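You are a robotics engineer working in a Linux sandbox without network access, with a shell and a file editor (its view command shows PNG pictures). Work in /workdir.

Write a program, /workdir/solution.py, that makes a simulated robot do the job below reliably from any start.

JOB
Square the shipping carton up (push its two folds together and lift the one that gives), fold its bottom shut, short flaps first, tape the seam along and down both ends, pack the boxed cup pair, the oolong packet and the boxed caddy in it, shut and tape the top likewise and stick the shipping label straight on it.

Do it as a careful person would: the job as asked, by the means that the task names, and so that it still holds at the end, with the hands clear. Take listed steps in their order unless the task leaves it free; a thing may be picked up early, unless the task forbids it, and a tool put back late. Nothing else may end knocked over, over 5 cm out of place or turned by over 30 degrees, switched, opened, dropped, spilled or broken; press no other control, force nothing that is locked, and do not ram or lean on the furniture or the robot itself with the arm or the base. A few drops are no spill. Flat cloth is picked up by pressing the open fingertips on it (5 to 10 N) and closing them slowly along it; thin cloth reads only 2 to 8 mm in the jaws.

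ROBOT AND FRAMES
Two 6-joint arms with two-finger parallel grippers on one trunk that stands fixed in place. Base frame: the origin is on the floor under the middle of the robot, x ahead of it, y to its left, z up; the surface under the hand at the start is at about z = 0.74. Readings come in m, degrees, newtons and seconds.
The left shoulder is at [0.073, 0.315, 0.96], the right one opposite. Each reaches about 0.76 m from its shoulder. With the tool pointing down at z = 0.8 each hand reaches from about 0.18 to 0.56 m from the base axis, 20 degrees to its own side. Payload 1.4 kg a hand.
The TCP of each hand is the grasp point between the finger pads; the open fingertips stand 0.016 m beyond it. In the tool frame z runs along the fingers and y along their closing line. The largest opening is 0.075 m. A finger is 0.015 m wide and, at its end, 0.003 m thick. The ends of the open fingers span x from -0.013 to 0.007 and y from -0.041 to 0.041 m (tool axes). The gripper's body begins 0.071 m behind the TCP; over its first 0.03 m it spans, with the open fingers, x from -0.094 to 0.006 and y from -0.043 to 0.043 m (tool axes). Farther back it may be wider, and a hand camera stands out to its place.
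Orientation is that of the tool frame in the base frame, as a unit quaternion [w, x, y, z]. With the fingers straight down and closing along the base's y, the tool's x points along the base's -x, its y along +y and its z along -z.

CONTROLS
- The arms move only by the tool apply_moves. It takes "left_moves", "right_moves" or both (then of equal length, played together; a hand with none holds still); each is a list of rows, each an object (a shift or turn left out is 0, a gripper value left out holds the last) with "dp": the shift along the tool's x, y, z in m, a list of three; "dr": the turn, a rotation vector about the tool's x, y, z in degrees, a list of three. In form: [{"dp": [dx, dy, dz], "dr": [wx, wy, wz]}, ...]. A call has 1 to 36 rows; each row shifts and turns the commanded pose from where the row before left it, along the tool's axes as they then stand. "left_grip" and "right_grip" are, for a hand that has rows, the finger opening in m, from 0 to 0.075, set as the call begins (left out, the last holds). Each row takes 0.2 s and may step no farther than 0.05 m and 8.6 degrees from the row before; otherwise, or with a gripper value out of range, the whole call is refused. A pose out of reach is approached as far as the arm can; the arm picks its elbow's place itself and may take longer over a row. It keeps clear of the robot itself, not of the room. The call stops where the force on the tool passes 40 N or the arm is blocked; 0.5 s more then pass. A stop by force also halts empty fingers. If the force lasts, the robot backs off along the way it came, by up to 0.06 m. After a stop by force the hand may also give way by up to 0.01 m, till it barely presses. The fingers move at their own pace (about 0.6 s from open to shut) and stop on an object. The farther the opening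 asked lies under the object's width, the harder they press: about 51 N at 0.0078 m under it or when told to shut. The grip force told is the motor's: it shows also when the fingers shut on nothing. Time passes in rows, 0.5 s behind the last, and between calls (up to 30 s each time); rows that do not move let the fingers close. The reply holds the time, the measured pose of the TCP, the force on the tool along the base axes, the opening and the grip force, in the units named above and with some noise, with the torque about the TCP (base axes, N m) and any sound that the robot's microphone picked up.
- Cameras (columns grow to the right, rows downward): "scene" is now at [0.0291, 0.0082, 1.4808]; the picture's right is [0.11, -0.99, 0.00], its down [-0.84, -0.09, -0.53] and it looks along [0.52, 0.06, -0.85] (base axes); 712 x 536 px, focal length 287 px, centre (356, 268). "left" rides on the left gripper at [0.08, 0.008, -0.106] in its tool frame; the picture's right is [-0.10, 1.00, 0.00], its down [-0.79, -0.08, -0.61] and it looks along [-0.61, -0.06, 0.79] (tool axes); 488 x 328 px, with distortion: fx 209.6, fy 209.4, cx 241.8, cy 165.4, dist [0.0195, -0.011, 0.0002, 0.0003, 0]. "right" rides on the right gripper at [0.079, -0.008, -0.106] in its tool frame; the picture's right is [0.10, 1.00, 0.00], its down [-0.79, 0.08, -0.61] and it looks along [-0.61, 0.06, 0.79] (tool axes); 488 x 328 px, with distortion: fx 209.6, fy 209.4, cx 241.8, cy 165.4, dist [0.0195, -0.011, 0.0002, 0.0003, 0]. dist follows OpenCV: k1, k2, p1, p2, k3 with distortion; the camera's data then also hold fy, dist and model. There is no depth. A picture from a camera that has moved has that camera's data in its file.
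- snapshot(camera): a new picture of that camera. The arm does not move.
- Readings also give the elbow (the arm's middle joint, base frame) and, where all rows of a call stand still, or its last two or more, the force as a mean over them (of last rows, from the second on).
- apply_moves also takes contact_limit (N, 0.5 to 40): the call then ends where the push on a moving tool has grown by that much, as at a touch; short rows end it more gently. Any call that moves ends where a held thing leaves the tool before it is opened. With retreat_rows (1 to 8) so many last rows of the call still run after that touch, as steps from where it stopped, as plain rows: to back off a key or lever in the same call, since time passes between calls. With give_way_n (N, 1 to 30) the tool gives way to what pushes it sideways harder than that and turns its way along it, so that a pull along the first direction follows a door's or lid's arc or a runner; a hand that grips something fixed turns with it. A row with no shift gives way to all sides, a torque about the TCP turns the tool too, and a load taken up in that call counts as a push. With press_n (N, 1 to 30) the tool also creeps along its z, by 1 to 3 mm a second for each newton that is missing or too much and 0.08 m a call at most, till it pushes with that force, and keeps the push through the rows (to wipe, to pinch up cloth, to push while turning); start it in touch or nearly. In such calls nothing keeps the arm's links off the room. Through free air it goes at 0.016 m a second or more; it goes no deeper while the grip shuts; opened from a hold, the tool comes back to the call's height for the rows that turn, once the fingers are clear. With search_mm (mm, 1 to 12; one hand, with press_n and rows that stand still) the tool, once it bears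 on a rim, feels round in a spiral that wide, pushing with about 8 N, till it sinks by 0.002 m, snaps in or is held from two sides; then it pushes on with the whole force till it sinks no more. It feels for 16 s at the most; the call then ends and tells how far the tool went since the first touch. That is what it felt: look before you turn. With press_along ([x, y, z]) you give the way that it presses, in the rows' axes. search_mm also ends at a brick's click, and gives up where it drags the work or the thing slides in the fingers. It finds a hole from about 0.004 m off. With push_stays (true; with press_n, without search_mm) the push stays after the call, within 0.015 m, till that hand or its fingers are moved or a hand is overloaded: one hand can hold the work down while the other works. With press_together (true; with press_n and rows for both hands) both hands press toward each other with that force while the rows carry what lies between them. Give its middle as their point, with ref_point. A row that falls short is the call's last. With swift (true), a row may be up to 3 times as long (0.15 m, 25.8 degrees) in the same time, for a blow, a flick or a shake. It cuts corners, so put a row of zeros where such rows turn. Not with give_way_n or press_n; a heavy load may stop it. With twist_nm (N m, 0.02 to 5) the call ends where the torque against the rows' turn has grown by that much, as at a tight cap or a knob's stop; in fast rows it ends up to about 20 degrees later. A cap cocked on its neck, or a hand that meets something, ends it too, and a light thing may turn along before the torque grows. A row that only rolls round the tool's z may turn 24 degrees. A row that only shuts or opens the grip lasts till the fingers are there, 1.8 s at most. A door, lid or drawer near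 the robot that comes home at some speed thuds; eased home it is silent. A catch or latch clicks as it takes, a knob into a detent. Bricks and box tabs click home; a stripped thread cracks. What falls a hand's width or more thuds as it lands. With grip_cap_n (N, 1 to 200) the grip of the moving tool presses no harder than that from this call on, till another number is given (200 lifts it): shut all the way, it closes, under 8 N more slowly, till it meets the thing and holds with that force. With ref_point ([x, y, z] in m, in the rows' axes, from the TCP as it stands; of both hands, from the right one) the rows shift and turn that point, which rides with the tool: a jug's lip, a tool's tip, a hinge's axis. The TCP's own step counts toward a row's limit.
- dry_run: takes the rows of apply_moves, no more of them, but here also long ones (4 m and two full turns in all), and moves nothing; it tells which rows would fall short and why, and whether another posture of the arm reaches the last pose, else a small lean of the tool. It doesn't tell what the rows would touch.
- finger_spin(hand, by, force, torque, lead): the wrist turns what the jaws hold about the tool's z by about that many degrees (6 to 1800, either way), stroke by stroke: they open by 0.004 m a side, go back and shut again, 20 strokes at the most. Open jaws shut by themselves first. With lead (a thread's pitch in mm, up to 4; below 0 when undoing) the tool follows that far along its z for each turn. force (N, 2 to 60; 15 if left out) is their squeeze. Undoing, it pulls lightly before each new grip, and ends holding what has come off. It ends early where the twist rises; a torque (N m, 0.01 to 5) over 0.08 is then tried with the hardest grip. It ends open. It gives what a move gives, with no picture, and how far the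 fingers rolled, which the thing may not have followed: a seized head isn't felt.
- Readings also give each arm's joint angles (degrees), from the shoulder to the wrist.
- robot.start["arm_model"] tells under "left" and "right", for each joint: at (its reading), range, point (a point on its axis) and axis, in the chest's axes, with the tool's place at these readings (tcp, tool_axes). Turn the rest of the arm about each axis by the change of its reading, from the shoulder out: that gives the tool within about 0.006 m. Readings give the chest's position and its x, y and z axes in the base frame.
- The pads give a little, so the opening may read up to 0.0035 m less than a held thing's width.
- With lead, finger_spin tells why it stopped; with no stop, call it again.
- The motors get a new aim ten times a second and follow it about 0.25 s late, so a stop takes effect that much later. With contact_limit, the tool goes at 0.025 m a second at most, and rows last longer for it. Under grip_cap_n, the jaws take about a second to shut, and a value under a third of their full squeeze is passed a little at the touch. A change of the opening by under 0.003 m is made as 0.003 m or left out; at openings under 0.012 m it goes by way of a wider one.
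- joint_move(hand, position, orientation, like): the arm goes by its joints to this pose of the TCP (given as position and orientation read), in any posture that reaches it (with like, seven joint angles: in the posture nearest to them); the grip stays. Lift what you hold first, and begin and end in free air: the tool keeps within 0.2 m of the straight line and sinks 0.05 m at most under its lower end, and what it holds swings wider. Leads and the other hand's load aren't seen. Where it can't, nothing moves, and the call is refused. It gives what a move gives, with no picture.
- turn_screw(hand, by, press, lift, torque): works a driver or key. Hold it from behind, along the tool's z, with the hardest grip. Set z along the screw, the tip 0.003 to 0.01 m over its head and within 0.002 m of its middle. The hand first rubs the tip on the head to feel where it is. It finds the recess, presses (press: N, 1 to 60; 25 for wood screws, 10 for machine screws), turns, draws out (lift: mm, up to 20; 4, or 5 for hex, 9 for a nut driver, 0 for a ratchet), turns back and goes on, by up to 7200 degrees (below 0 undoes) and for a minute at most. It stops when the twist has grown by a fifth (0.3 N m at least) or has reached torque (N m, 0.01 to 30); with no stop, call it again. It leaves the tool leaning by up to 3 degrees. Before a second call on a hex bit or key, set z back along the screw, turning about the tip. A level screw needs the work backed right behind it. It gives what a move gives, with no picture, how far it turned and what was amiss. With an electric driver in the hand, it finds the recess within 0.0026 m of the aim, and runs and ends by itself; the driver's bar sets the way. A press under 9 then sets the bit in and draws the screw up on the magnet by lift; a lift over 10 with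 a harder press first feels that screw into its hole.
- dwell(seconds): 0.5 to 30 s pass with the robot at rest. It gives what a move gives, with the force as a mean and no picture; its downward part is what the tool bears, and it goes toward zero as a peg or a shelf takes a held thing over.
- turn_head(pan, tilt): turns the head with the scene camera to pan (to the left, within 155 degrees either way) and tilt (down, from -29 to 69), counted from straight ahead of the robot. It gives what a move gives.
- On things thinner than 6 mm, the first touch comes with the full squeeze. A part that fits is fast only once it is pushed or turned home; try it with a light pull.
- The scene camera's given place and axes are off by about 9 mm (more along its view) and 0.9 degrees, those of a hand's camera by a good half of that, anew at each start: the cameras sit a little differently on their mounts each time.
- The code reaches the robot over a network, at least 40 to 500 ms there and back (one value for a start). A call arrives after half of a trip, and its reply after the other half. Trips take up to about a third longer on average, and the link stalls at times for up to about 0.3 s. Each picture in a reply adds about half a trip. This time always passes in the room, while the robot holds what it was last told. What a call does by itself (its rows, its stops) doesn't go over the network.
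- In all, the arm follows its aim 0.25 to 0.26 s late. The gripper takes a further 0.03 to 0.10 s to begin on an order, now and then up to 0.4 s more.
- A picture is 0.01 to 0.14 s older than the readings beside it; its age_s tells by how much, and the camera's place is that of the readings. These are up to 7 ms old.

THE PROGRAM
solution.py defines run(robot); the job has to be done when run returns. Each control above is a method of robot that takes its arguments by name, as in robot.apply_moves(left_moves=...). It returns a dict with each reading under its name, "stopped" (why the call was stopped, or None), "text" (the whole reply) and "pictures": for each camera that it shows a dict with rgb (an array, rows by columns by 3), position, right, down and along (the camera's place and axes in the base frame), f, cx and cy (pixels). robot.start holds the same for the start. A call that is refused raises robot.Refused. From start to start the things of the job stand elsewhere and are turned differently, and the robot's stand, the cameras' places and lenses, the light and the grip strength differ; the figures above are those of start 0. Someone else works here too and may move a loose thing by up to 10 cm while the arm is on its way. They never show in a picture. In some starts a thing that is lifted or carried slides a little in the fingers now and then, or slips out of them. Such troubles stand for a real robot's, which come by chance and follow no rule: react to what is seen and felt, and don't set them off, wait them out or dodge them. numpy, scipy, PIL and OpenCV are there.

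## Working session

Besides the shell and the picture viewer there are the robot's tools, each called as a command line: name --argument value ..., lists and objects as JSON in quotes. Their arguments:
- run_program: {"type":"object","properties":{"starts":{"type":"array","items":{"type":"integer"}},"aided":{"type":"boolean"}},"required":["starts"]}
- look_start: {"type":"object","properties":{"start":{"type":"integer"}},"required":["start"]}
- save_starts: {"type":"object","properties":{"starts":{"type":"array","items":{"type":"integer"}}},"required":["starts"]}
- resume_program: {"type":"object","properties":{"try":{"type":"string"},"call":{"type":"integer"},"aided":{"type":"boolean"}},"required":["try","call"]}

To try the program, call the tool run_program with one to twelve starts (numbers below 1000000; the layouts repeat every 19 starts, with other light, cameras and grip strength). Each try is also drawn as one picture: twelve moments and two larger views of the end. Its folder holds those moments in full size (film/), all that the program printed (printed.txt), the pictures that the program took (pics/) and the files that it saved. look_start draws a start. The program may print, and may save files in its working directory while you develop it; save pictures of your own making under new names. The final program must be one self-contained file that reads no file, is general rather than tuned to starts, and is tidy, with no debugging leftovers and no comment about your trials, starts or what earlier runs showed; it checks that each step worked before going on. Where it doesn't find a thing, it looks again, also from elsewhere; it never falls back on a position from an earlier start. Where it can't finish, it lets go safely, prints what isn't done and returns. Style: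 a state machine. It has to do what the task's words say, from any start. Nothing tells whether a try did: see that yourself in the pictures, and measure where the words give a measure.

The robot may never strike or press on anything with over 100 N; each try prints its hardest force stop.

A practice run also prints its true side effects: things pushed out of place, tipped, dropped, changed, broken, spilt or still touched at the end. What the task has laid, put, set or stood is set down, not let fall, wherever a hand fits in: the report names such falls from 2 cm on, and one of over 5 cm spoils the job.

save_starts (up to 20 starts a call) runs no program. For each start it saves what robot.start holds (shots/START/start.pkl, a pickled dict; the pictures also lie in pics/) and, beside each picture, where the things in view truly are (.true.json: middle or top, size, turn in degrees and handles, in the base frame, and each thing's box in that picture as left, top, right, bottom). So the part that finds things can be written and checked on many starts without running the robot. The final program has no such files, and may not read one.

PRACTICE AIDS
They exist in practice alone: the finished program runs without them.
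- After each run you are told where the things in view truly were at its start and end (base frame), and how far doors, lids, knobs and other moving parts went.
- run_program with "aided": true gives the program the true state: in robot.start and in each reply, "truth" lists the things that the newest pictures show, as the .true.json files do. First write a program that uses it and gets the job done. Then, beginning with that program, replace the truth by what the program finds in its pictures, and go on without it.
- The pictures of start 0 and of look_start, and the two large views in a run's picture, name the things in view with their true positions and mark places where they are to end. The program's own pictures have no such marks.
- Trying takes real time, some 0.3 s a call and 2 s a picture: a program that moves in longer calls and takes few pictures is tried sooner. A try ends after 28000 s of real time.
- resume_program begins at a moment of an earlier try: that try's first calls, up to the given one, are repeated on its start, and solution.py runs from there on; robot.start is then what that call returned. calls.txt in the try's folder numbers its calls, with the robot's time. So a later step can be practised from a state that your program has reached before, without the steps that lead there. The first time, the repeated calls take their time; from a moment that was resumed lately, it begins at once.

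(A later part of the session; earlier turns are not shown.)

```bash
cd /workdir; cat src/p1* src/p2*
```

```text
"""Set up, pack, tape and label a shipping carton with two arms.

The program first calibrates arms and cameras against each other and maps the table.  A state
machine (class Job) then works through the steps; each state looks, acts, checks its result and
names the next state.  Lengths are in m, angles in degrees, forces in N.  A pose is a pair
(position, rotation matrix) in the base frame.
"""
import collections
import contextlib
import copy
import itertools
import math
import re

import cv2
import numpy as np
from scipy import ndimage
from scipy.linalg import block_diag
from scipy.sparse.csgraph import connected_components
from scipy.spatial.transform import Rotation

# ---------------------------------------------------------------- geometry

HANDS = ('left', 'right')
SIDE = {'left': 1, 'right': -1}
OTHER = {'left': 'right', 'right': 'left'}
TABLE = .74
EYE = np.eye(3)


class Setback(Exception):
    """A step did not work; the state machine looks again and decides how to go on."""
    weight = 1


class Mishap(Setback):
    """A thing was moved or has slipped, which says little about the step."""
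    weight = .3


def vec(*x):
    return np.array(x, float)


def unit(v):
    return np.asarray(v, float) / np.linalg.norm(v)


def sin(a):
    return math.sin(math.radians(a))


def cos(a):
    return math.cos(math.radians(a))


def acos(x):
    return math.degrees(math.acos(min(1, max(-1, x))))


def wrap(a, period=360):
    return (a + period / 2) % period - period / 2


def Rx(a):
    return vec([1, 0, 0], [0, cos(a), -sin(a)], [0, sin(a), cos(a)])


def Ry(a):
    return vec([cos(a), 0, sin(a)], [0, 1, 0], [-sin(a), 0, cos(a)])


def Rz(a):
    return vec([cos(a), -sin(a), 0], [sin(a), cos(a), 0], [0, 0, 1])


def rotvec(R):
    return Rotation.from_matrix(R).as_rotvec(degrees=True)


def rotmat(v):
    return cv2.Rodrigues(np.radians(v))[0]


def heading(v):
    return math.degrees(math.atan2(v[1], v[0]))


def frame(x, y, yaw, z=0.):
    return vec(x, y, z), Rz(yaw)


def on(F, pose):
    """A pose given in the frame F, in the base frame."""
    return F[0] + F[1] @ pose[0], F[1] @ pose[1]


def inverse(F):
    return -F[1].T @ F[0], F[1].T


def shifted(pose, d):
    return pose[0] + d, pose[1]


def raised(pose, dz):
    return shifted(pose, vec(0, 0, dz))


def blend(a, b, n):
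    """n even steps from pose a to pose b."""
    turn = rotvec(a[1].T @ b[1])
    return [(a[0] + (b[0] - a[0]) * k / n, a[1] @ rotmat(turn * k / n)) for k in range(1, n + 1)]


def steps(a, b, step, turn):
    angle = acos((np.trace(a[1].T @ b[1]) - 1) / 2)
    return max(1, math.ceil(max(np.linalg.norm(b[0] - a[0]) / step, angle / turn)))


# ---------------------------------------------------------------- arm model

DOWN = np.diag([-1., 1, -1])
TIP = vec(-.003, 0, .016)
WRIST_TO_TCP = vec(.044, 0, .1663)
UPPER_ARM, FOREARM, WRIST_LINK = .264, vec(-.06, 0, .245), .074
LIMITS = vec([-148, 173], [-88, 118], [2, 175], [-88, 88], [2, 178], [-118, 118])
STIFFNESS = vec(80, 80, 80, 10, 10, 10)        # N m per radian


def pointing(azimuth, tilt):
    """Fingers tilted from straight down toward an azimuth, with the camera on the lower side."""
    return Rz(azimuth) @ Ry(-tilt) @ DOWN


def tips(p, R, point=TIP):
    """The TCP's pose that puts a point of the tool (the fingertips) at p."""
    return np.asarray(p, float) - R @ point, R


# Balls (x, y, z, radius) that cover the links.
FINGER = vec(*[(x, y, z, r) for xs, y, z, r in (((.002, -.008), .001, .012, .004),
                                                ((0, -.016, -.032), .004, -.008, .006),
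                                                ((-.002, -.027, -.052), .008, -.032, .01),
                                                ((-.004, -.04, -.075), .014, -.058, .014)) for x in xs])
PALM = vec(*[(x, y, -.082, .019) for x in (-.074, -.04, -.006) for y in (-.028, .028)], (-.044, 0, -.118, .034))
CAMERA_POST = vec((.02, .01, -.118, .012), (.05, .011, -.117, .011), (.088, .012, -.118, .02))
UPPER = vec(*[(0, 0, z, r) for z, r in ((.09, .046), (.15, .048), (.21, .066), (.264, .064))])
FORE = vec(*[(-.06, 0, z, r) for z, r in ((.03, .042), (.1, .034), (.17, .032), (.245, .04))])
WRIST = vec((0, 0, .03, .034), (0, 0, .074, .036), (-.056, 0, .07, .034))


class Chain:
    """The links and joints of one arm."""

    def __init__(self, hand):
        self.side, self.base, self.limits = SIDE[hand], frame(.06, .3 * SIDE[hand], 0, .96), LIMITS

    def links(self, q):
        """Frames of the upper arm, forearm, wrist link and tool."""
        s = self.side
        R1 = self.base[1] @ Rz(-s * q[0])
        p1, R2 = self.base[0] + .02 * R1[:, 0], R1 @ Ry(q[1])
        p2, R3 = p1 + UPPER_ARM * R2[:, 2], R2 @ Ry(q[2])
        p3, R4 = p2 + R3 @ FOREARM, R3 @ Ry(q[3])
        R = R4 @ Rx(-s * q[4]) @ Ry(q[5]) @ Rx(90 * s)
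        return (p1, R2), (p2, R3), (p3, R4), (p3 + WRIST_LINK * R4[:, 2] + R @ WRIST_TO_TCP, R)

    def fk(self, q):
        return self.links(q)[3]

    def ik(self, pose):
        """Joint angles for a pose, and the margin to the nearest limit (degrees, or mm of reach)."""
        s, (p, R) = self.side, on(inverse(self.base), pose)
        w = p - R @ WRIST_TO_TCP
        azimuth = heading(w)
        M = Rz(-azimuth) @ R @ Rx(-90 * s)
        pitch = (heading((-s * M[2, 1], -s * M[0, 1])) + 60) % 360 - 60
        r, z = math.hypot(w[0], w[1]) - .02 - WRIST_LINK * sin(pitch), w[2] - WRIST_LINK * cos(pitch)
        a, b, d = UPPER_ARM, math.hypot(*FOREARM), math.hypot(r, z)
        bend = acos((d * d - a * a - b * b) / (2 * a * b))
        q2 = heading((z, r)) - heading((a + b * cos(bend), b * sin(bend)))
        q3 = bend + heading((FOREARM[2], -FOREARM[0]))
        q = vec(-s * azimuth, q2, q3, pitch - q2 - q3, acos(M[1, 1]), heading((s * M[1, 2], -s * M[1, 0])))
        return q, min((q - self.limits[:, 0]).min(), (self.limits[:, 1] - q).min(), (a + b - d) * 1000)

    def torques(self, q, force, point):
        """Joint torques of a force at a point of the tool."""
        upper, fore, wrist, tool = self.links(q)
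        s, centre = self.side, wrist[0] + WRIST_LINK * wrist[1][:, 2]
        axes = vec(-s * self.base[1][:, 2], upper[1][:, 1], fore[1][:, 1], wrist[1][:, 1], -s * wrist[1][:, 0],
                   -s * tool[1][:, 2])
        places = vec(self.base[0], upper[0], fore[0], wrist[0], centre, centre)
        return (np.cross(tool[0] + tool[1] @ point - places, force) * axes).sum(1)

    def nearest(self, pose_of, units, need=6, span=8):
        """The pose nearest to pose_of(0, 0) that the arm reaches well."""
        best = None
        for i, j in sorted(itertools.product(range(-span, span + 1), repeat=2), key=lambda k: math.hypot(*k)):
            pose = pose_of(i * units[0], j * units[1])
            margin = self.ik(pose)[1]
            if margin >= need:
                return pose
            if best is None or margin > best[0]:
                best = margin, pose
        return best[1]

    def ball_groups(self, q, width):
        """Balls that cover the arm and its hand, in convex groups."""
        upper, fore, wrist, tool = self.links(q)
        finger = FINGER + (0, width / 2, 0, 0)
        return [placed(F, b) for F, b in ((upper, UPPER), (fore, FORE), (wrist, WRIST), (tool, PALM), (tool, finger),
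                                          (tool, finger * (1, -1, 1, 1)), (tool, CAMERA_POST * (1, self.side, 1, 1)))]


def placed(F, spheres):
    out = spheres.copy()
    out[:, :3] = F[0] + spheres[:, :3] @ F[1].T
    return out


def box(F, low, high):
    """An obstacle: the box between two corners given in the frame F."""
    low, high = vec(*low), vec(*high)
    return F[0] + F[1] @ (low + high) / 2, F[1], (high - low) / 2


def corners(obstacle):
    centre, axes, half = obstacle
    return centre + vec(*itertools.product((-1, 1), repeat=3)) * half @ axes.T


class Room:
    """Obstacles: boxes, and perhaps a function that gives the distance of points from further ones."""

    def __init__(self, boxes, field=None):
        self.boxes, self.field = boxes, field
        self.centres, self.axes, self.halves = (np.array(x) for x in zip(*boxes))

    def __add__(self, boxes):
        return Room(self.boxes + boxes, self.field)

    def gap(self, spheres):
        """The least distance of balls from the obstacles."""
        d = np.abs((spheres[None, :, :3] - self.centres[:, None]) @ self.axes) - self.halves[:, None]
        d = (np.sqrt((np.maximum(d, 0) ** 2).sum(2)) + np.minimum(d.max(2), 0)).min(0)
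        return ((np.minimum(d, self.field(spheres[:, :3])) if self.field else d) - spheres[:, 3]).min()


def ball_gap(a, b):
    return (np.linalg.norm(a[:, None, :3] - b[None, :, :3], axis=2) - a[:, None, 3] - b[None, :, 3]).min()

# ---------------------------------------------------------------- arm control

BASE = frame(0, 0, 0)
PLATE = box(BASE, (-.2, -.56, .8), (.178, .56, .862))
BODY = Room([PLATE, box(BASE, (-.06, -.028, .8), (.002, .028, 1.6))])
SAG = vec(0, 1.3, .2, 3, 7, 0)                 # degrees that a link droops for each metre of lever
TABLE_TOP = box(BASE, (-1, -1, 0), (1, 1, TABLE))
REST = vec(-35, -20, 120, 70, 90, 0)


class Arm(Chain):
    """What is known about one arm: where it is meant to be, and how it errs."""

    def __init__(self, name):
        super().__init__(name)
        self.name, self.nominal = name, Chain(name)
        self.offset = np.zeros(6)              # true minus read joint angles
        self.backlash = vec(.18, .03, .03, .02, .07, .03)
        self.friction = vec(.35, 1.3, .95, .9, .85, .85)   # degrees that a joint trails its command
        self.lead = np.zeros(6)                # the way that each joint last turned, -1 to 1
        self.trim = np.zeros(6)
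        self.push = np.zeros(3)
        self.point = TIP                       # where on the tool the push acts
        self.load = None                       # balls that cover what the hand holds
        self.weight = 0.                       # the part of its weight that the arm bears
        self.read = self.width = self.opening = self.aim = self.command = None

    def error(self, q):
        return self.offset - self.backlash * self.lead + SAG * self.torques(q, (0, 0, -1), (-.04, 0, -.13))

    @property
    def q(self):
        return self.read + self.error(self.read)

    @property
    def pose(self):
        return self.fk(self.q)

    def balls(self, q=None):
        q = self.q if q is None else q
        held = [] if self.load is None else [placed(self.fk(q), self.load)]
        return np.vstack(self.ball_groups(q, max(self.width, self.opening)) + held)

    def rebase(self):
        """Go on from where the arm has come to rest."""
        self.aim, self.command, self.push = self.pose, self.nominal.fk(self.read), np.zeros(3)

    def command_for(self, q, before, push):
        """The pose to command so that the arm truly stands at q and pushes as asked."""
        self.lead += (np.sign(q - before) - self.lead) * np.minimum(1, abs(q - before) / .12)
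        torques = self.torques(q, push, self.point)
        if self.load is not None:
            torques += self.torques(q, (0, 0, self.weight), self.load[:, :3].mean(0))
        q = q - self.error(q) + self.lead * self.friction + self.trim + np.degrees(torques / STIFFNESS)
        return self.nominal.fk(np.clip(q, LIMITS[:, 0] + .5, LIMITS[:, 1] - .5))


class Arms:
    """Moves both arms to true poses, with feed-forward for friction, backlash and pushes."""

    def __init__(self, robot):
        self.robot = robot
        self.arm = {h: Arm(h) for h in HANDS}
        self.heard, self.stopped, self.slipped = [], None, False
        self.note(robot.start)
        for arm in self.arm.values():
            arm.opening = arm.width
            arm.rebase()

    def __getitem__(self, hand):
        return self.arm[hand]

    def note(self, reply):
        for h, arm in self.arm.items():
            arm.read, arm.width = np.delete(reply[h + '_joint angles'], 2), reply[h + '_width']
        for sounds in re.findall(r'heard: (.*)', reply['text']):
            self.heard += re.findall(r'\w+', sounds)
        return reply

    def wait(self, seconds):
        self.note(self.robot.dwell(seconds=seconds))

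    def play(self, paths, grip=None, push=None, hold=1, **options):
        """Run equally long lists of poses; pushes are ramped over them.  False if cut short."""
        count, push = len(next(iter(paths.values()))), push or {}
        rows = {h: [self[h].command] for h in paths}
        before = {h: self[h].ik(self[h].aim)[0] for h in paths}
        for k in [*range(count)] + [count - 1] * hold:
            goal = {}
            for h, path in paths.items():
                arm, (q, margin) = self[h], self[h].ik(path[k])
                if margin < -4:
                    raise Setback(f'a pose is out of the {h} arm\'s reach')
                force = arm.push + (push.get(h, arm.push) - arm.push) * (k + 1) / count
                goal[h], before[h] = arm.command_for(q, before[h], force), q
            n = max(steps(rows[h][-1], goal[h], .049, 8.5) for h in paths)
            for h in paths:
                rows[h] += blend(rows[h][-1], goal[h], n)
        for h, path in paths.items():
            self[h].aim, self[h].push = path[-1], vec(*push.get(h, self[h].push))
            self[h].opening = (grip or {}).get(h, self[h].opening)
        if not options:
            rows = {h: rows.get(h, [self[h].command] * max(map(len, rows.values()))) for h in HANDS}
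        for h, width in (grip or {}).items():
            options[h + '_grip'] = float(width)
        return self.send({h: r[1:] for h, r in rows.items()}, options)

    def send(self, rows, options):
        self.stopped = None
        while left := len(next(iter(rows.values()))):
            size, call = math.ceil(left / math.ceil(left / 36)), dict(options)
            for h, path in rows.items():
                call[h + '_moves'] = [{'dp': (a[1].T @ (b[0] - a[0])).tolist(), 'dr': rotvec(a[1].T @ b[1]).tolist()}
                                      for a, b in zip([self[h].command] + path, path[:size])]
                self[h].command = path[size - 1]
            reply = self.note(self.robot.apply_moves(**call))
            if 'held thing' in (reply['stopped'] or ''):
                self.slipped = True
                k = min(size, int(re.search(r'in row (\d+)', reply['text']).group(1))) - 1
                here = {h: self[h].nominal.fk(self[h].read) for h in rows}
                n = max(steps(here[h], rows[h][k], .02, 5) for h in rows)
                for h in rows:
                    self[h].command, rows[h] = here[h], blend(here[h], rows[h][k], n) + rows[h][k + 1:]
            elif reply['stopped'] or 'out of reach' in reply['text']:
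                self.stopped = reply['stopped'] or 'out of reach'
                for h in rows:
                    self[h].rebase()
                return False
            else:
                rows = {h: path[size:] for h, path in rows.items()}
        return True

    def go(self, *waypoints, step=.012, turn=6, rows=1, **how):
        """Straight moves through waypoints, each a dict of poses by hand."""
        paths = {h: [self[h].aim] for h in waypoints[0]}
        for way in waypoints:
            n = max(rows, *(steps(paths[h][-1], way[h], step, turn) for h in paths))
            for h, path in paths.items():
                path += blend(path[-1], way[h], n)
        return self.play({h: path[1:] for h, path in paths.items()}, **how)

    def move(self, hand, *poses, grip=None, push=None, **how):
        """The same for one hand; without poses it stays where it is."""
        return self.go(*[{hand: pose} for pose in poses or [self[hand].aim]], grip=None if grip is None else {hand: grip},
                       push=None if push is None else {hand: push}, **how)

    def stay(self, rows=3, grip=None, push=None, **how):
        """Change the grip or the push on the spot."""
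        return self.go({h: self[h].aim for h in {**(grip or {}), **(push or {})}}, rows=rows, grip=grip, push=push, **how)

    def settle(self, *hands):
        """Take out what the joints still lack of their aim."""
        for h in hands:
            arm = self[h]
            error = arm.ik(arm.aim)[0] - arm.q
            error *= abs(error) > (.15, .35, .2, .3, .3, .3)
            arm.trim = np.clip(arm.trim + np.where(error * arm.lead > 0, 1, .5) * error, -1.5, 1.5)
            arm.lead = np.where(error != 0, np.sign(error), arm.lead)
        self.go({h: self[h].aim for h in hands})

    def route(self, hand, goal, room, other, clearance=.018):
        """Joint angles along a free way to the goal (two trees grown toward each other), or None."""
        arm, rng, room = self[hand], np.random.default_rng(0), room + [TABLE_TOP]

        def space(spheres):
            return min(room.gap(spheres), BODY.gap(spheres[5:]), ball_gap(spheres, other) - .01)

        start = arm.ik(arm.aim)[0]
        ends = [(arm.balls(q), space(arm.balls(q))) for q in (start, goal)]
        if ends[1][1] < -.02:
            return None

        def free(q):
            spheres = arm.balls(q)
            return space(spheres) >= min(clearance, *(g - .003 + .15 * abs(spheres - s).max() for s, g in ends))

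        def line(a, b):
            return np.linspace(a, b, 2 + int(abs((b - a) * (2, 2, 1.5, 1, 1, .7)).max() / 3))[1:]

        def grow(tree, target):
            way = min(tree, key=lambda w: np.linalg.norm(w[-1] - target))
            points = line(way[-1], target)
            reached = list(itertools.takewhile(free, points))
            if reached:
                tree.append(way + [reached[-1]])
            return len(reached) == len(points)

        trees, (p0, R0), (p1, R1) = [[[start]], [[goal]]], arm.aim, arm.fk(goal)
        targets = [goal] + [arm.ik((p + d, R))[0] for d in vec((0, 0, .04), (0, 0, .09), (0, .06 * SIDE[hand], .05))
                            for p, R in ((p0, R0), (p1, R1))]
        low = np.maximum(arm.limits[:, 0] + 1, (-45, -45, 0, -90, 0, -180))
        for k in range(300):
            target = targets[k] if k < len(targets) else rng.normal((start + goal + REST) / 3, (25, 20, 20, 35, 30, 40))
            if all([grow(tree, np.clip(target, low, arm.limits[:, 1] - 1)) for tree in trees]):
                way = trees[0][-1] + trees[1][-1][-2::-1]
                out = [start]
                while len(way) > 1:
                    far = next((i for i in range(len(way) - 1, 1, -1) if all(map(free, line(way[0], way[i])))), 1)
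                    out, way = out + list(line(way[0], way[far])), way[far:]
                return out
        return None

    def travel(self, goals, room, grip=None):
        """Bring hands to poses through free air, together where that is safe."""
        for h, width in (grip or {}).items():
            self[h].opening = width
        q = {h: self[h].ik(pose)[0] for h, pose in goals.items()}
        for order in itertools.permutations(goals):
            ways, at = {}, {h: self[h].q for h in HANDS}
            for h in order:
                ways[h] = self.route(h, q[h], room, self[OTHER[h]].balls(at[OTHER[h]]))
                at[h] = q[h]
            if None not in ways.values():
                break
        else:
            raise Setback('there is no free way for the arm')
        legs = [{h: way} for h, way in ways.items()]
        if len(legs) == 2:
            n = max(map(len, ways.values()))
            both = {h: way + way[-1:] * (n - len(way)) for h, way in ways.items()}
            gaps = [ball_gap(self['left'].balls(a), self['right'].balls(b)) for a, b in zip(both['left'], both['right'])]
            if min(gaps) >= min(.03, gaps[0], gaps[-1]):
                legs = [both]
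        for leg in legs:
            for h in leg:
                self[h].trim = np.zeros(6)
            paths = {h: [self[h].fk(x) for x in way[1:-1][1::2] + way[-1:]] for h, way in leg.items()}
            if not self.play(paths, {h: w for h, w in (grip or {}).items() if h in leg}, {h: np.zeros(3) for h in leg}):
                raise Setback('the arm was stopped on its way: ' + self.stopped)

    def park(self, room, hands=HANDS):
        self.travel({h: self[h].fk(REST) for h in hands}, room)
```

```bash
cd /workdir; cat src/p4* src/p5*
```

```text
# ---------------------------------------------------------------- things and how they are found

# hue, its tolerance, and the saturations at which a pixel begins to count and counts fully
TINTS = {'card': (55, 30, .06, .24), 'tape': (58, 14, .4, .52), 'gun': (42, 26, .36, .54), 'red': (24, 18, .3, .5),
         'blue': (-110, 35, .12, .32), 'green': (160, 55, .06, .22), 'yellow': (78, 12, .2, .48)}
BLEED = .001                                   # a colour ends so far inside a thing's outline


def ramp(x, low, high):
    return np.clip((x - low) / (high - low), 0, 1)


def tinted(view, tint):
    """How much each pixel of a view has a colour, from 0 to 1."""
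    if tint not in view.tints:
        r, g, b = colour = (view.rgb / view.white).transpose(2, 0, 1)
        value, warmth = colour.max(0), (r + g) / 2 - b
        saturation = np.hypot(r - g, warmth) / (value + .05)
        if tint in TINTS:
            hue, tolerance, low, high = TINTS[tint]
            off = abs(wrap(np.degrees(np.arctan2(warmth, r - g)) - hue))
            image = ramp(off, tolerance + 4, tolerance - 4) * ramp(saturation, low, high)
        else:
            image = (ramp(value, .72, .45) * ramp(saturation, .4, .3) if tint == 'dark' else
                     ramp(value, .5, .85) * ramp(saturation, .2, .1))
        view.tints[tint] = image.astype(np.float32)
    return view.tints[tint]


OCTANTS = np.array(list(itertools.product((False, True), repeat=3)))


def cuboid(low, high):
    return np.where(OCTANTS, high, low)


def drum(x, y, radius, low, high):
    return vec(*[(x + radius * cos(a), y + radius * sin(a), z) for a in range(0, 360, 20) for z in (low, high)])


class Thing:
    """Convex solids of one colour, with a pose and perhaps some angles that give their shape."""

    def __init__(self, name, tint, pose, parts=(), shape=()):
        self.name, self.tint, self.pose, self.fixed_parts, self.shape = name, tint, pose, parts, vec(*shape)

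    def parts(self):
        return self.fixed_parts

    def solids(self):
        return [self.pose[0] + part @ self.pose[1].T for part in self.parts()]

    def boxes(self):
        return [box(self.pose, part.min(0), part.max(0)) for part in self.parts()]

    def dots(self):
        """Points spread over it, as balls of no size in its own frame."""
        grids = [middle + vec(*itertools.product(*[np.linspace(-h, h, 1 + math.ceil(h / .02)) if h > .003 else (0,)
                                                   for h in half])) @ axes.T for middle, axes, half in self.at(BASE).boxes()]
        return np.pad(np.vstack(grids), ((0, 0), (0, 1)))

    def at(self, pose, shape=None):
        other = copy.copy(self)
        other.pose, other.shape = pose, self.shape if shape is None else vec(*shape)
        return other

    def varied(self, x):
        return self.at(nudged(self.pose, x), self.shape + x[6:])

    @property
    def yaw(self):
        return wrap(heading(self.pose[1][:, 1]) - 90)

    def play(self):
        """How far each angle of its shape may be off."""
        return ()

    def variants(self):
        """The shapes that it may have if a step has gone wrong."""
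        return [self]

    def on_table(self, shift, turn):
        """The spread (mm and degrees) of a thing that can only slide and turn on the table."""
        up = np.round(abs(self.pose[1][2]))
        return np.r_[shift * (1 - up), turn * up, self.play()]


def outline(view, solids, blocked):
    """Points on the visible outline: weights of the solids' corners, and outward directions in the picture."""
    points = np.vstack(solids)
    pixels, near = view.pixels(points).astype(np.float32), view.depth(points) < .03
    mixes, normals, first, unit_rows = [], [], 0, np.eye(len(points))
    for solid in solids:
        hull = first + cv2.convexHull(pixels[first:first + len(solid)], returnPoints=False)[:, 0]
        first += len(solid)
        for i, j in zip(hull, np.roll(hull, -1)):
            along = pixels[j] - pixels[i]
            length = np.linalg.norm(along)
            if length > 2 and not near[i] and not near[j]:
                n = int(min(30, 1 + length / 4))
                t = (np.arange(n)[:, None] + .5) / n
                mixes.append((1 - t) * unit_rows[i] + t * unit_rows[j])
                normals += [(along[1] / length, -along[0] / length)] * n
    if not mixes:
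        return np.zeros((0, len(points))), np.zeros((0, 2))
    mixes, normals = np.vstack(mixes), np.array(normals)
    at = view.pixels(mixes @ points)
    keep = ((at > 4) & (at < vec(*blocked.shape[::-1]) - 5)).all(1)
    keep &= view.sample((view.cover(solids) | blocked).astype(np.float32), at + 3 * normals) < .1
    keep &= view.sample(blocked.astype(np.float32), at - 3 * normals) < .1
    return mixes[keep], normals[keep]


def edges(view, tint, at, normals, reach, blocked):
    """How far along each normal the colour ends (pixels), and whether it does."""
    n = int(np.clip(reach.max(), 2, 40))
    offsets = np.arange(-n - 4, n + 5)
    lines = at[:, None] + offsets[:, None] * normals[:, None]
    level, gone = view.sample(tinted(view, tint), lines), view.sample(blocked.astype(np.float32), lines)
    fall = ndimage.correlate1d(level, vec(.2, .4, .4, 0, -.4, -.4, -.2))
    fall[ndimage.maximum_filter1d(gone, 7) > .1] = 0
    worth = (fall * (1 - .4 * (offsets / np.maximum(reach, 2)[:, None]) ** 2))[:, 4:-4]
    rows, k = np.arange(len(at)), worth.argmax(1) + 4
    a, b, c = fall[rows, k - 1], fall[rows, k], fall[rows, k + 1]
    return offsets[k] + np.clip((a - c) / np.minimum(2 * (a - 2 * b + c), -1e-6), -.7, .7), worth.max(1) > .3


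def fit(thing, views, spread, others=(), reach=.02):
    """Move a thing, within a spread, so that its outline meets the edges of its colour in the views.

    The result tells in .seen how many points of its outline are in view, and in .match what share of them fit.
    """
    free = np.flatnonzero(spread)
    basis, x = np.diag(spread)[free], np.zeros(len(free))
    hidden = [view.hidden | view.cover([s for other in others for s in other.solids()]) for view in views]
    for limit in np.geomspace(reach, .004, 7):
        now = thing.varied(x @ basis)
        solids = now.solids()
        points = np.vstack(solids)
        slopes = np.array([np.vstack(thing.varied((x + d) @ basis).solids()) - points for d in .01 * np.eye(len(x))])
        J, r, seen, met = [np.zeros((0, len(x)))], [np.zeros(0)], 0, 0
        for view, blocked in zip(views, hidden):
            mixes, normals = outline(view, solids, blocked)
            if len(mixes) < 6:
                continue
            places = mixes @ points
            at, scale = view.pixels(places), view.focal[0] / view.depth(places)
            off, found = edges(view, thing.tint, at - BLEED * scale[:, None] * normals, normals, limit * scale, blocked)
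            noise = (.5 + .001 * scale) * math.sqrt(1 + len(at) / 25)
            J.append((((view.pixels(places + mixes @ slopes) - at) * normals).sum(2).T / .01 / noise[:, None])[found])
            r.append(np.c_[off / noise, np.maximum(1, .4 * limit * scale) / noise][found].ravel())
            seen, met = seen + len(at), met + (found & (abs(off) < 1 + .002 * scale)).sum()
        J, (r, bound), step = np.vstack(J), np.concatenate(r).reshape(-1, 2).T, np.zeros(len(x))
        for _ in range(4):
            weighted = J.T / (1 + ((r - J @ step) / bound) ** 2)
            step = np.linalg.solve(weighted @ J + np.eye(len(x)), weighted @ r - x)
        x += step
    now = thing.varied(x @ basis)
    now.seen, now.match = seen, met / max(seen, 1)
    return now


def overlap(thing, view, others=()):
    """What share of a thing's visible pixels have its colour, and what share of it is visible."""
    whole = view.cover(thing.solids())
    visible = whole & ~view.hidden & ~view.cover([s for other in others for s in other.solids()])
    return tinted(view, thing.tint)[visible].sum() / max(visible.sum(), 1), visible.sum() / max(whole.sum(), 1)


CELL, MAP_CORNER, MAP_SIZE = .005, vec(-.2, -1), (240, 400)
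GRID = np.dstack(np.indices(MAP_SIZE)) * CELL + MAP_CORNER


def top_view(view, image, height=TABLE):
    """A picture as a map of the level plane at some height."""
    return view.sample(image.astype(np.float32), view.pixels(np.dstack([GRID, np.full(MAP_SIZE, height)])))


def patches(view, tint, height, least, others=()):
    """Patches of a colour within reach, as rectangles at a height: (middle, length, width, heading of the length)."""
    mask = (tinted(view, tint) > .5) & ~view.hidden & ~view.cover([s for other in others for s in other.solids()])
    labels, _ = ndimage.label(ndimage.binary_opening(ndimage.binary_fill_holes(ndimage.binary_closing(mask)), np.ones((3, 3))))
    for k, window in enumerate(ndimage.find_objects(labels), 1):
        pixels = np.argwhere(labels[window] == k)[:, ::-1] + (window[1].start, window[0].start)
        points = view.at_height(pixels, height)
        if len(pixels) * (view.depth(points).mean() / view.focal[0]) ** 2 > least:
            middle, (a, b), angle = cv2.minAreaRect(points[:, :2].astype(np.float32))
            if math.hypot(*middle) < 1:
                yield vec(*middle, height), max(a, b), min(a, b), angle if a > b else angle + 90


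class Carton(Thing):
    """Four walls around the z axis, whose bottom flaps are at +z.

    Its shape: the angle between the walls, then how far each flap is bent in, at the bottom and at the top,
    in the order left, right (short ones), +x, -x (long ones).
    """
    U, V, WALL, FLAP, BOARD = .1, .07, .048, .072, .0035

    def __init__(self, pose):
        super().__init__('carton', 'card', pose, shape=[2] + [0] * 8)
        self.taped = 0                         # how many of its two seams are taped

    def play(self):
        return vec(1 if self.taped else 6, *[6 * (self.taped <= end) for end in (0, 1) for _ in range(4)]) * (not self.flat)

    def varied(self, x):
        """As it is squared up, the middle of a lying carton rises."""
        other = super().varied(x)
        other.pose = raised(other.pose, round(abs(self.pose[1][2, 0])) * self.V * (sin(other.shape[0]) - sin(self.shape[0])))
        return other

    def variants(self):
        if abs(self.pose[1][2, 2]) < .5:
            angles = () if self.taped else (2, 22, 36, 50, 68, 88)
            return [self.varied(np.r_[np.zeros(6), angle - self.shape[0], np.zeros(8)]) for angle in angles] or [self]
        end = int(self.pose[1][2, 2] < 0)
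        folds = ((0, 0, 0, 0), (45, 45, 0, 0), (45, 45, 0, 45), (45, 45, 45, 0), (88, 88, 52, 52), (90, 90, 90, 90))
        return [self.folded(end, *bends) for bends in folds] if self.taped <= end else [self]

    def folded(self, end, *bends):
        """The carton with the flaps of its bottom (0) or top (1) bent so."""
        return self.at(self.pose, np.r_[self.shape[:1 + 4 * end], bends, self.shape[5 + 4 * end:]])

    def panels(self):
        """The frames of the walls and then the flaps (x outward, y along the hinge, z from it), and their half widths."""
        side = vec(sin(self.shape[0]), -cos(self.shape[0]), 0)
        walls = []
        for middle, along, half in (((0, self.U, 0), -side, self.V), ((0, -self.U, 0), side, self.V),
                                    (self.V * side, (0, 1, 0), self.U), (-self.V * side, (0, -1, 0), self.U)):
            R = Rz(heading(along) - 90)
            walls.append(((middle + R[:, 0] * self.BOARD / 2, R), half))
        return walls + [(on(F, (vec(0, 0, end * (self.WALL - self.BOARD * (half == self.V))), Rx(90 - 90 * end) @ Ry(-bend))),
                         half - .0015) for end, bends in zip((1, -1), self.shape[1:].reshape(2, 4))
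                        for (F, half), bend in zip(walls, bends)]

    def extents(self):
        t = self.BOARD / 2
        return [(F, (-t, -half, -self.WALL * (k < 4)), (t, half, self.WALL if k < 4 else self.FLAP))
                for k, (F, half) in enumerate(self.panels())]

    def parts(self):
        plates = [F[0] + cuboid(low, high) @ F[1].T for F, low, high in self.extents()]
        return [np.vstack(plates[:4])] + plates[4:]

    def boxes(self):
        return [box(on(self.pose, F), low, high) for F, low, high in self.extents()]

    def near_side(self, view):
        """The walls and flaps that stand between a camera and the inside."""
        eye = on(inverse(self.pose), view.pose)[0]
        return Thing(self.name, self.tint, self.pose, [F[0] + cuboid(low, high) @ F[1].T for F, low, high in self.extents()
                                                       if (eye - F[0]) @ F[1][:, 0] > 0])

    @property
    def flat(self):
        return self.shape[0] < 25


def find_carton(view, others):
    guesses = [Carton((middle, Rz(wrap(angle + 90, 180)) @ Ry(-90)))
               for middle, _, _, angle in patches(view, 'card', TABLE + .006, .04, others)]
    return best_of(guesses, view, others)


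def best_of(guesses, view, others, need=.55):
    """The guess that fits a view best, or None."""
    found = [fit(guess, [view], guess.on_table(20, 15), others) for guess in guesses]
    scores = [thing.match * (thing.seen > 12) * min(1, overlap(thing, view, others)[0] / .6) for thing in found]
    return found[np.argmax(scores)] if max(scores, default=0) > need else None


GOODS = {'boxed cup pair': ('blue', (.104, .054, .038)), 'oolong packet': ('green', (.088, .05, .034)),
         'boxed caddy': ('yellow', (.054, .054, .04))}


def find_good(name, view, others):
    tint, size = GOODS[name]
    size = vec(*size)
    guesses = [Thing(name, tint, frame(*middle[:2], angle + turn, TABLE + size[2] / 2), [cuboid(-size / 2, size / 2)])
               for middle, length, _, angle in patches(view, tint, TABLE + size[2] / 2, .3 * size[0] * size[1], others)
               if length < 2 * size[0] + .02 for turn in (0, -30, 30)]
    return best_of(guesses, view, others)


class Gun(Thing):
    """The tape gun.  Its frame is at the roller, with x away from the handle and z along the roller."""
    HEIGHT = .029
    ROLL, HANDLE = drum(-.104, .0595, .053, -.0255, .0255), cuboid((-.294, .023, -.0155), (-.165, .043, .0155))

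    def __init__(self, pose):
        super().__init__('tape gun', 'gun', pose, [self.ROLL, self.HANDLE])

    def boxes(self):
        roll = [box(on(self.pose, frame(-.104, .0595, a)), (-.046, -.027, -.026), (.046, .027, .026)) for a in (0, 60, 120)]
        return roll + [super().boxes()[1], box(self.pose, (-.165, -.008, -.029), (.012, .03, .026))]


def find_gun(view, others):
    guesses = []
    for roll, across, _, _ in patches(view, 'red', TABLE + 2 * Gun.HEIGHT, .002, others):
        for handle, length, _, _ in patches(view, 'red', TABLE + .04, .001, others):
            if across < .1 and .06 < length < .16 and .08 < np.linalg.norm(roll - handle) < .18:
                R = Rz(heading(roll - handle) - heading(Gun.ROLL.mean(0) - Gun.HANDLE.mean(0)))
                guesses.append(Gun((vec(*(roll - R @ Gun.ROLL.mean(0))[:2], TABLE + Gun.HEIGHT), R)))
    return best_of(guesses, view, others)


def tape_marks(views, F, rows):
    """For each visible row across a seam, whether it shows tape: more orange than the card, or else glossy.

    F has its y along the seam and its z out of the face.
    """
    across, marks = vec(-.058, -.052, -.046, -.008, 0, .008, .046, .052, .058), np.full(len(rows), np.nan)
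    points = F[0] + vec(*[[(x, y, 0) for x in across] for y in rows]) @ F[1].T
    for view in views:
        if unit(view.pose[0] - F[0]) @ F[1][:, 2] > .2:
            pixels = view.pixels(points)
            r, _, b = view.sample((view.rgb / view.white).astype(np.float32), pixels).transpose(2, 0, 1)
            orange, bright = (np.median(x[:, 3:6], 1) - np.maximum(np.median(x[:, :3], 1), np.median(x[:, 6:], 1))
                              for x in (1 - b / (r + .01), np.log(r + .01)))
            seen = ((pixels > 2) & (pixels < vec(*view.hidden.shape[::-1]) - 3)).all((1, 2))
            seen &= view.sample(view.hidden.astype(np.float32), pixels).max(1) < .1
            marks[seen] = np.fmax(marks, np.maximum(orange / .08, bright / .12))[seen]
    return marks[~np.isnan(marks)] > 1


# The feeder's frame is at the middle of the label that it offers, with x away from the label's free end.
LABEL_HEIGHT = .075
FEEDER, LABEL = cuboid((-.017, -.06, -LABEL_HEIGHT), (.092, .06, 0)), cuboid((-.05, -.031, 0), (.05, .031, .0003))


def find_feeder(view, others):
    """Looks for a white label on a dark top."""
    dark = top_view(view, tinted(view, 'dark') * ~view.hidden, TABLE + LABEL_HEIGHT)
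    white = top_view(view, tinted(view, 'white') * ~view.hidden, TABLE + LABEL_HEIGHT)
    best = -1, None
    for yaw in range(-60, 61, 10):
        x, y = np.tensordot(Rz(yaw)[:2, :2].T, np.mgrid[-22:23, -22:23] * CELL, 1)
        label = (abs(x) < .045) & (abs(y) < .027)
        top = (x > -.02) & (x < .088) & (abs(y) < .056) & ((x > .055) | (abs(y) > .035))
        score = np.minimum(cv2.filter2D(dark, -1, top / top.sum()), cv2.filter2D(white, -1, label / label.sum()) + .15)
        if score.max() > best[0]:
            place = MAP_CORNER + CELL * vec(*np.unravel_index(score.argmax(), score.shape))
            best = score.max(), frame(*place, yaw, TABLE + LABEL_HEIGHT)
    return best_of([Thing('label feeder', 'dark', best[1], [FEEDER])], view, others, .3) if best[0] > .75 else None


def label_on(feeder):
    return Thing('label', 'white', feeder.pose, [LABEL])


def find_near(thing, view, others):
    """Looks for a thing that may have been moved along the table, or have another shape than expected."""
    worth = (2 * tinted(view, thing.tint) - 1) * ~view.hidden * ~view.cover([s for other in others for s in other.solids()])
    guesses, shifts = [], np.arange(-.125, .13, .025)
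    for variant in thing.variants():
        place, R = variant.pose
        solids = [s - place for s in variant.solids()]
        moves = [(place + (x, y, 0), Rz(turn)) for x in shifts for y in shifts for turn in (-40, -20, 0, 20, 40)]
        moves.sort(key=lambda m: -worth[view.cover([m[0] + s @ m[1].T for s in solids])].sum())
        guesses += [variant.at((p, turn @ R)) for p, turn in moves[:3]]
    return best_of(guesses, view, others, .45)

# ---------------------------------------------------------------- the map of the bench

CLUTTER_TOP = TABLE + .075


def cells(points):
    return tuple(np.clip(np.round((points[..., :2] - MAP_CORNER) / CELL).astype(int), 0, np.subtract(MAP_SIZE, 1)).T)


def boards(points):
    """Boxes round the upright boards (the leaflets) among points."""
    points = points[(points[:, 2] > CLUTTER_TOP + .015) & (points[:, 2] < 1.1)]
    _, groups = connected_components(np.linalg.norm(points[:, None, :2] - points[:, :2], axis=2) < .07)
    for group in (points[groups == k] for k in np.flatnonzero(np.bincount(groups) >= 10)):
        for limit in (.03, .012, .006):
            middle = group.mean(0)
            normal = np.linalg.svd(group - middle, full_matrices=False)[2][2]
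            group = group[abs((group - middle) @ normal) <= max(limit, np.median(abs((group - middle) @ normal)))]
        normal *= np.sign(normal[:2] @ middle[:2])
        R = Rz(heading(normal)) @ Ry(-math.degrees(math.asin(normal[2])))
        if R[2, 2] > .8:
            along, up = (group - middle) @ R[:, 1], (vec(TABLE, 1.04) - middle[2]) / R[2, 2]
            yield box((middle, R), (-.003, along.min() - .025, up[0]), (.05, along.max() + .025, up[1]))


class Bench:
    """The table, what stands fast on it, and the things of the job."""

    def __init__(self, eyes, views, points):
        self.things, scene = {}, views[0]
        for name in ('tape gun', *GOODS, 'carton', 'label feeder'):
            found = (self.search(name, view) for view in views)
            self.things[name] = next(filter(None, found), None)
            if self.things[name] is None:
                raise Setback(f'the {name} is nowhere to be seen')
        F = self.levelling(views)
        eyes.reframe(F, views)
        for name, thing in self.things.items():
            self.things[name] = fit(thing, views, thing.on_table(20, 15), self.others(name), .015)
        wall = box(self.things['label feeder'].pose, (.11, -2, -1), (.3, 2, 1))
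        self.fixed = [wall, *boards(F[0] + points @ F[1].T)]
        self.find_table(scene)
        self.find_clutter(scene)

    def others(self, *names):
        """The things that may hide the named ones."""
        return [thing for name, thing in self.things.items()
                if thing and name not in names and not (name == 'carton' and thing.flat)]

    def search(self, name, view):
        others = self.others(name)
        if name in GOODS:
            return find_good(name, view, others)
        return {'carton': find_carton, 'tape gun': find_gun, 'label feeder': find_feeder}[name](view, others)

    def levelling(self, views):
        """The change of frame that puts the things' feet on a level table."""
        rows, errors = [], []
        for name, thing in self.things.items():
            found = fit(thing, views, np.r_[20, 20, 20, thing.on_table(0, 15)[3:]], self.others(name))
            x, y, z = np.vstack(found.solids()).mean(0)
            weight = found.match * (.3 if name == 'label feeder' else 1)
            rows.append(weight * vec(1, y, .45 - x))
            errors.append(weight * (thing.pose[0][2] - found.pose[0][2]))
        rows = np.array(rows)
        lift, *turn = np.linalg.solve(rows.T @ rows + np.diag((.002, .002, .002)), rows.T @ errors)
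        R, pivot = rotmat(np.degrees((*turn, 0))), vec(.45, 0, TABLE)
        return pivot + (0, 0, lift) - R @ pivot, R

    def find_table(self, scene):
        """How far inside the table's edge each cell of the map lies, up to the feeder."""
        place, R = self.things['label feeder'].pose
        white = (top_view(scene, tinted(scene, 'white') * ~scene.hidden) > .5) & ((GRID - place[:2]) @ R[:2, 0] < 0)
        labels, _ = ndimage.label(ndimage.binary_opening(white, iterations=2))
        large = np.bincount(labels[labels > 0]) > .15 * (labels > 0).sum()
        hull = cv2.convexHull(np.argwhere(large[labels])[:, ::-1].astype(np.int32))
        table = cv2.fillConvexPoly(np.zeros(MAP_SIZE, np.uint8), hull, 1)
        self.inside = (ndimage.distance_transform_edt(table) - ndimage.distance_transform_edt(1 - table)) * CELL

    def find_clutter(self, scene):
        """How far each cell of the map lies from things that are no part of the job."""
        grey = (scene.rgb / scene.white).mean(2).astype(np.float32)
        rough = cv2.morphologyEx(cv2.GaussianBlur(grey, (0, 0), .8), cv2.MORPH_GRADIENT, np.ones((3, 3))) > .13
        known = scene.cover([corners(b) for b in self.room().boxes[1:] + [PLATE]])
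        strange = (rough | (tinted(scene, 'white') < .6) | scene.hidden) & ~ndimage.binary_dilation(known, iterations=6)
        wood = top_view(scene, (grey > .5) & (tinted(scene, 'card') > .5)) > .5
        clutter = (top_view(scene, strange) > .5) & ((self.inside > .015) | wood)
        clutter = ndimage.binary_opening(ndimage.binary_closing(clutter, iterations=2), iterations=1)
        labels, _ = ndimage.label(clutter)
        clutter &= np.bincount(labels.ravel())[labels] * CELL ** 2 > .0008
        clutter |= (self.inside < 0) & (abs(GRID[..., 1]) > .5)
        self.free = ndimage.distance_transform_edt(~clutter) * CELL

    def clutter_distance(self, points):
        return np.hypot(self.free[cells(points)], np.maximum(points[:, 2] - CLUTTER_TOP, 0))

    def room(self, *without):
        """All obstacles but the table, without some things."""
        things = [thing for name, thing in self.things.items() if thing and name not in without]
        return Room(self.fixed + [b for thing in things for b in thing.boxes()], self.clutter_distance)
```

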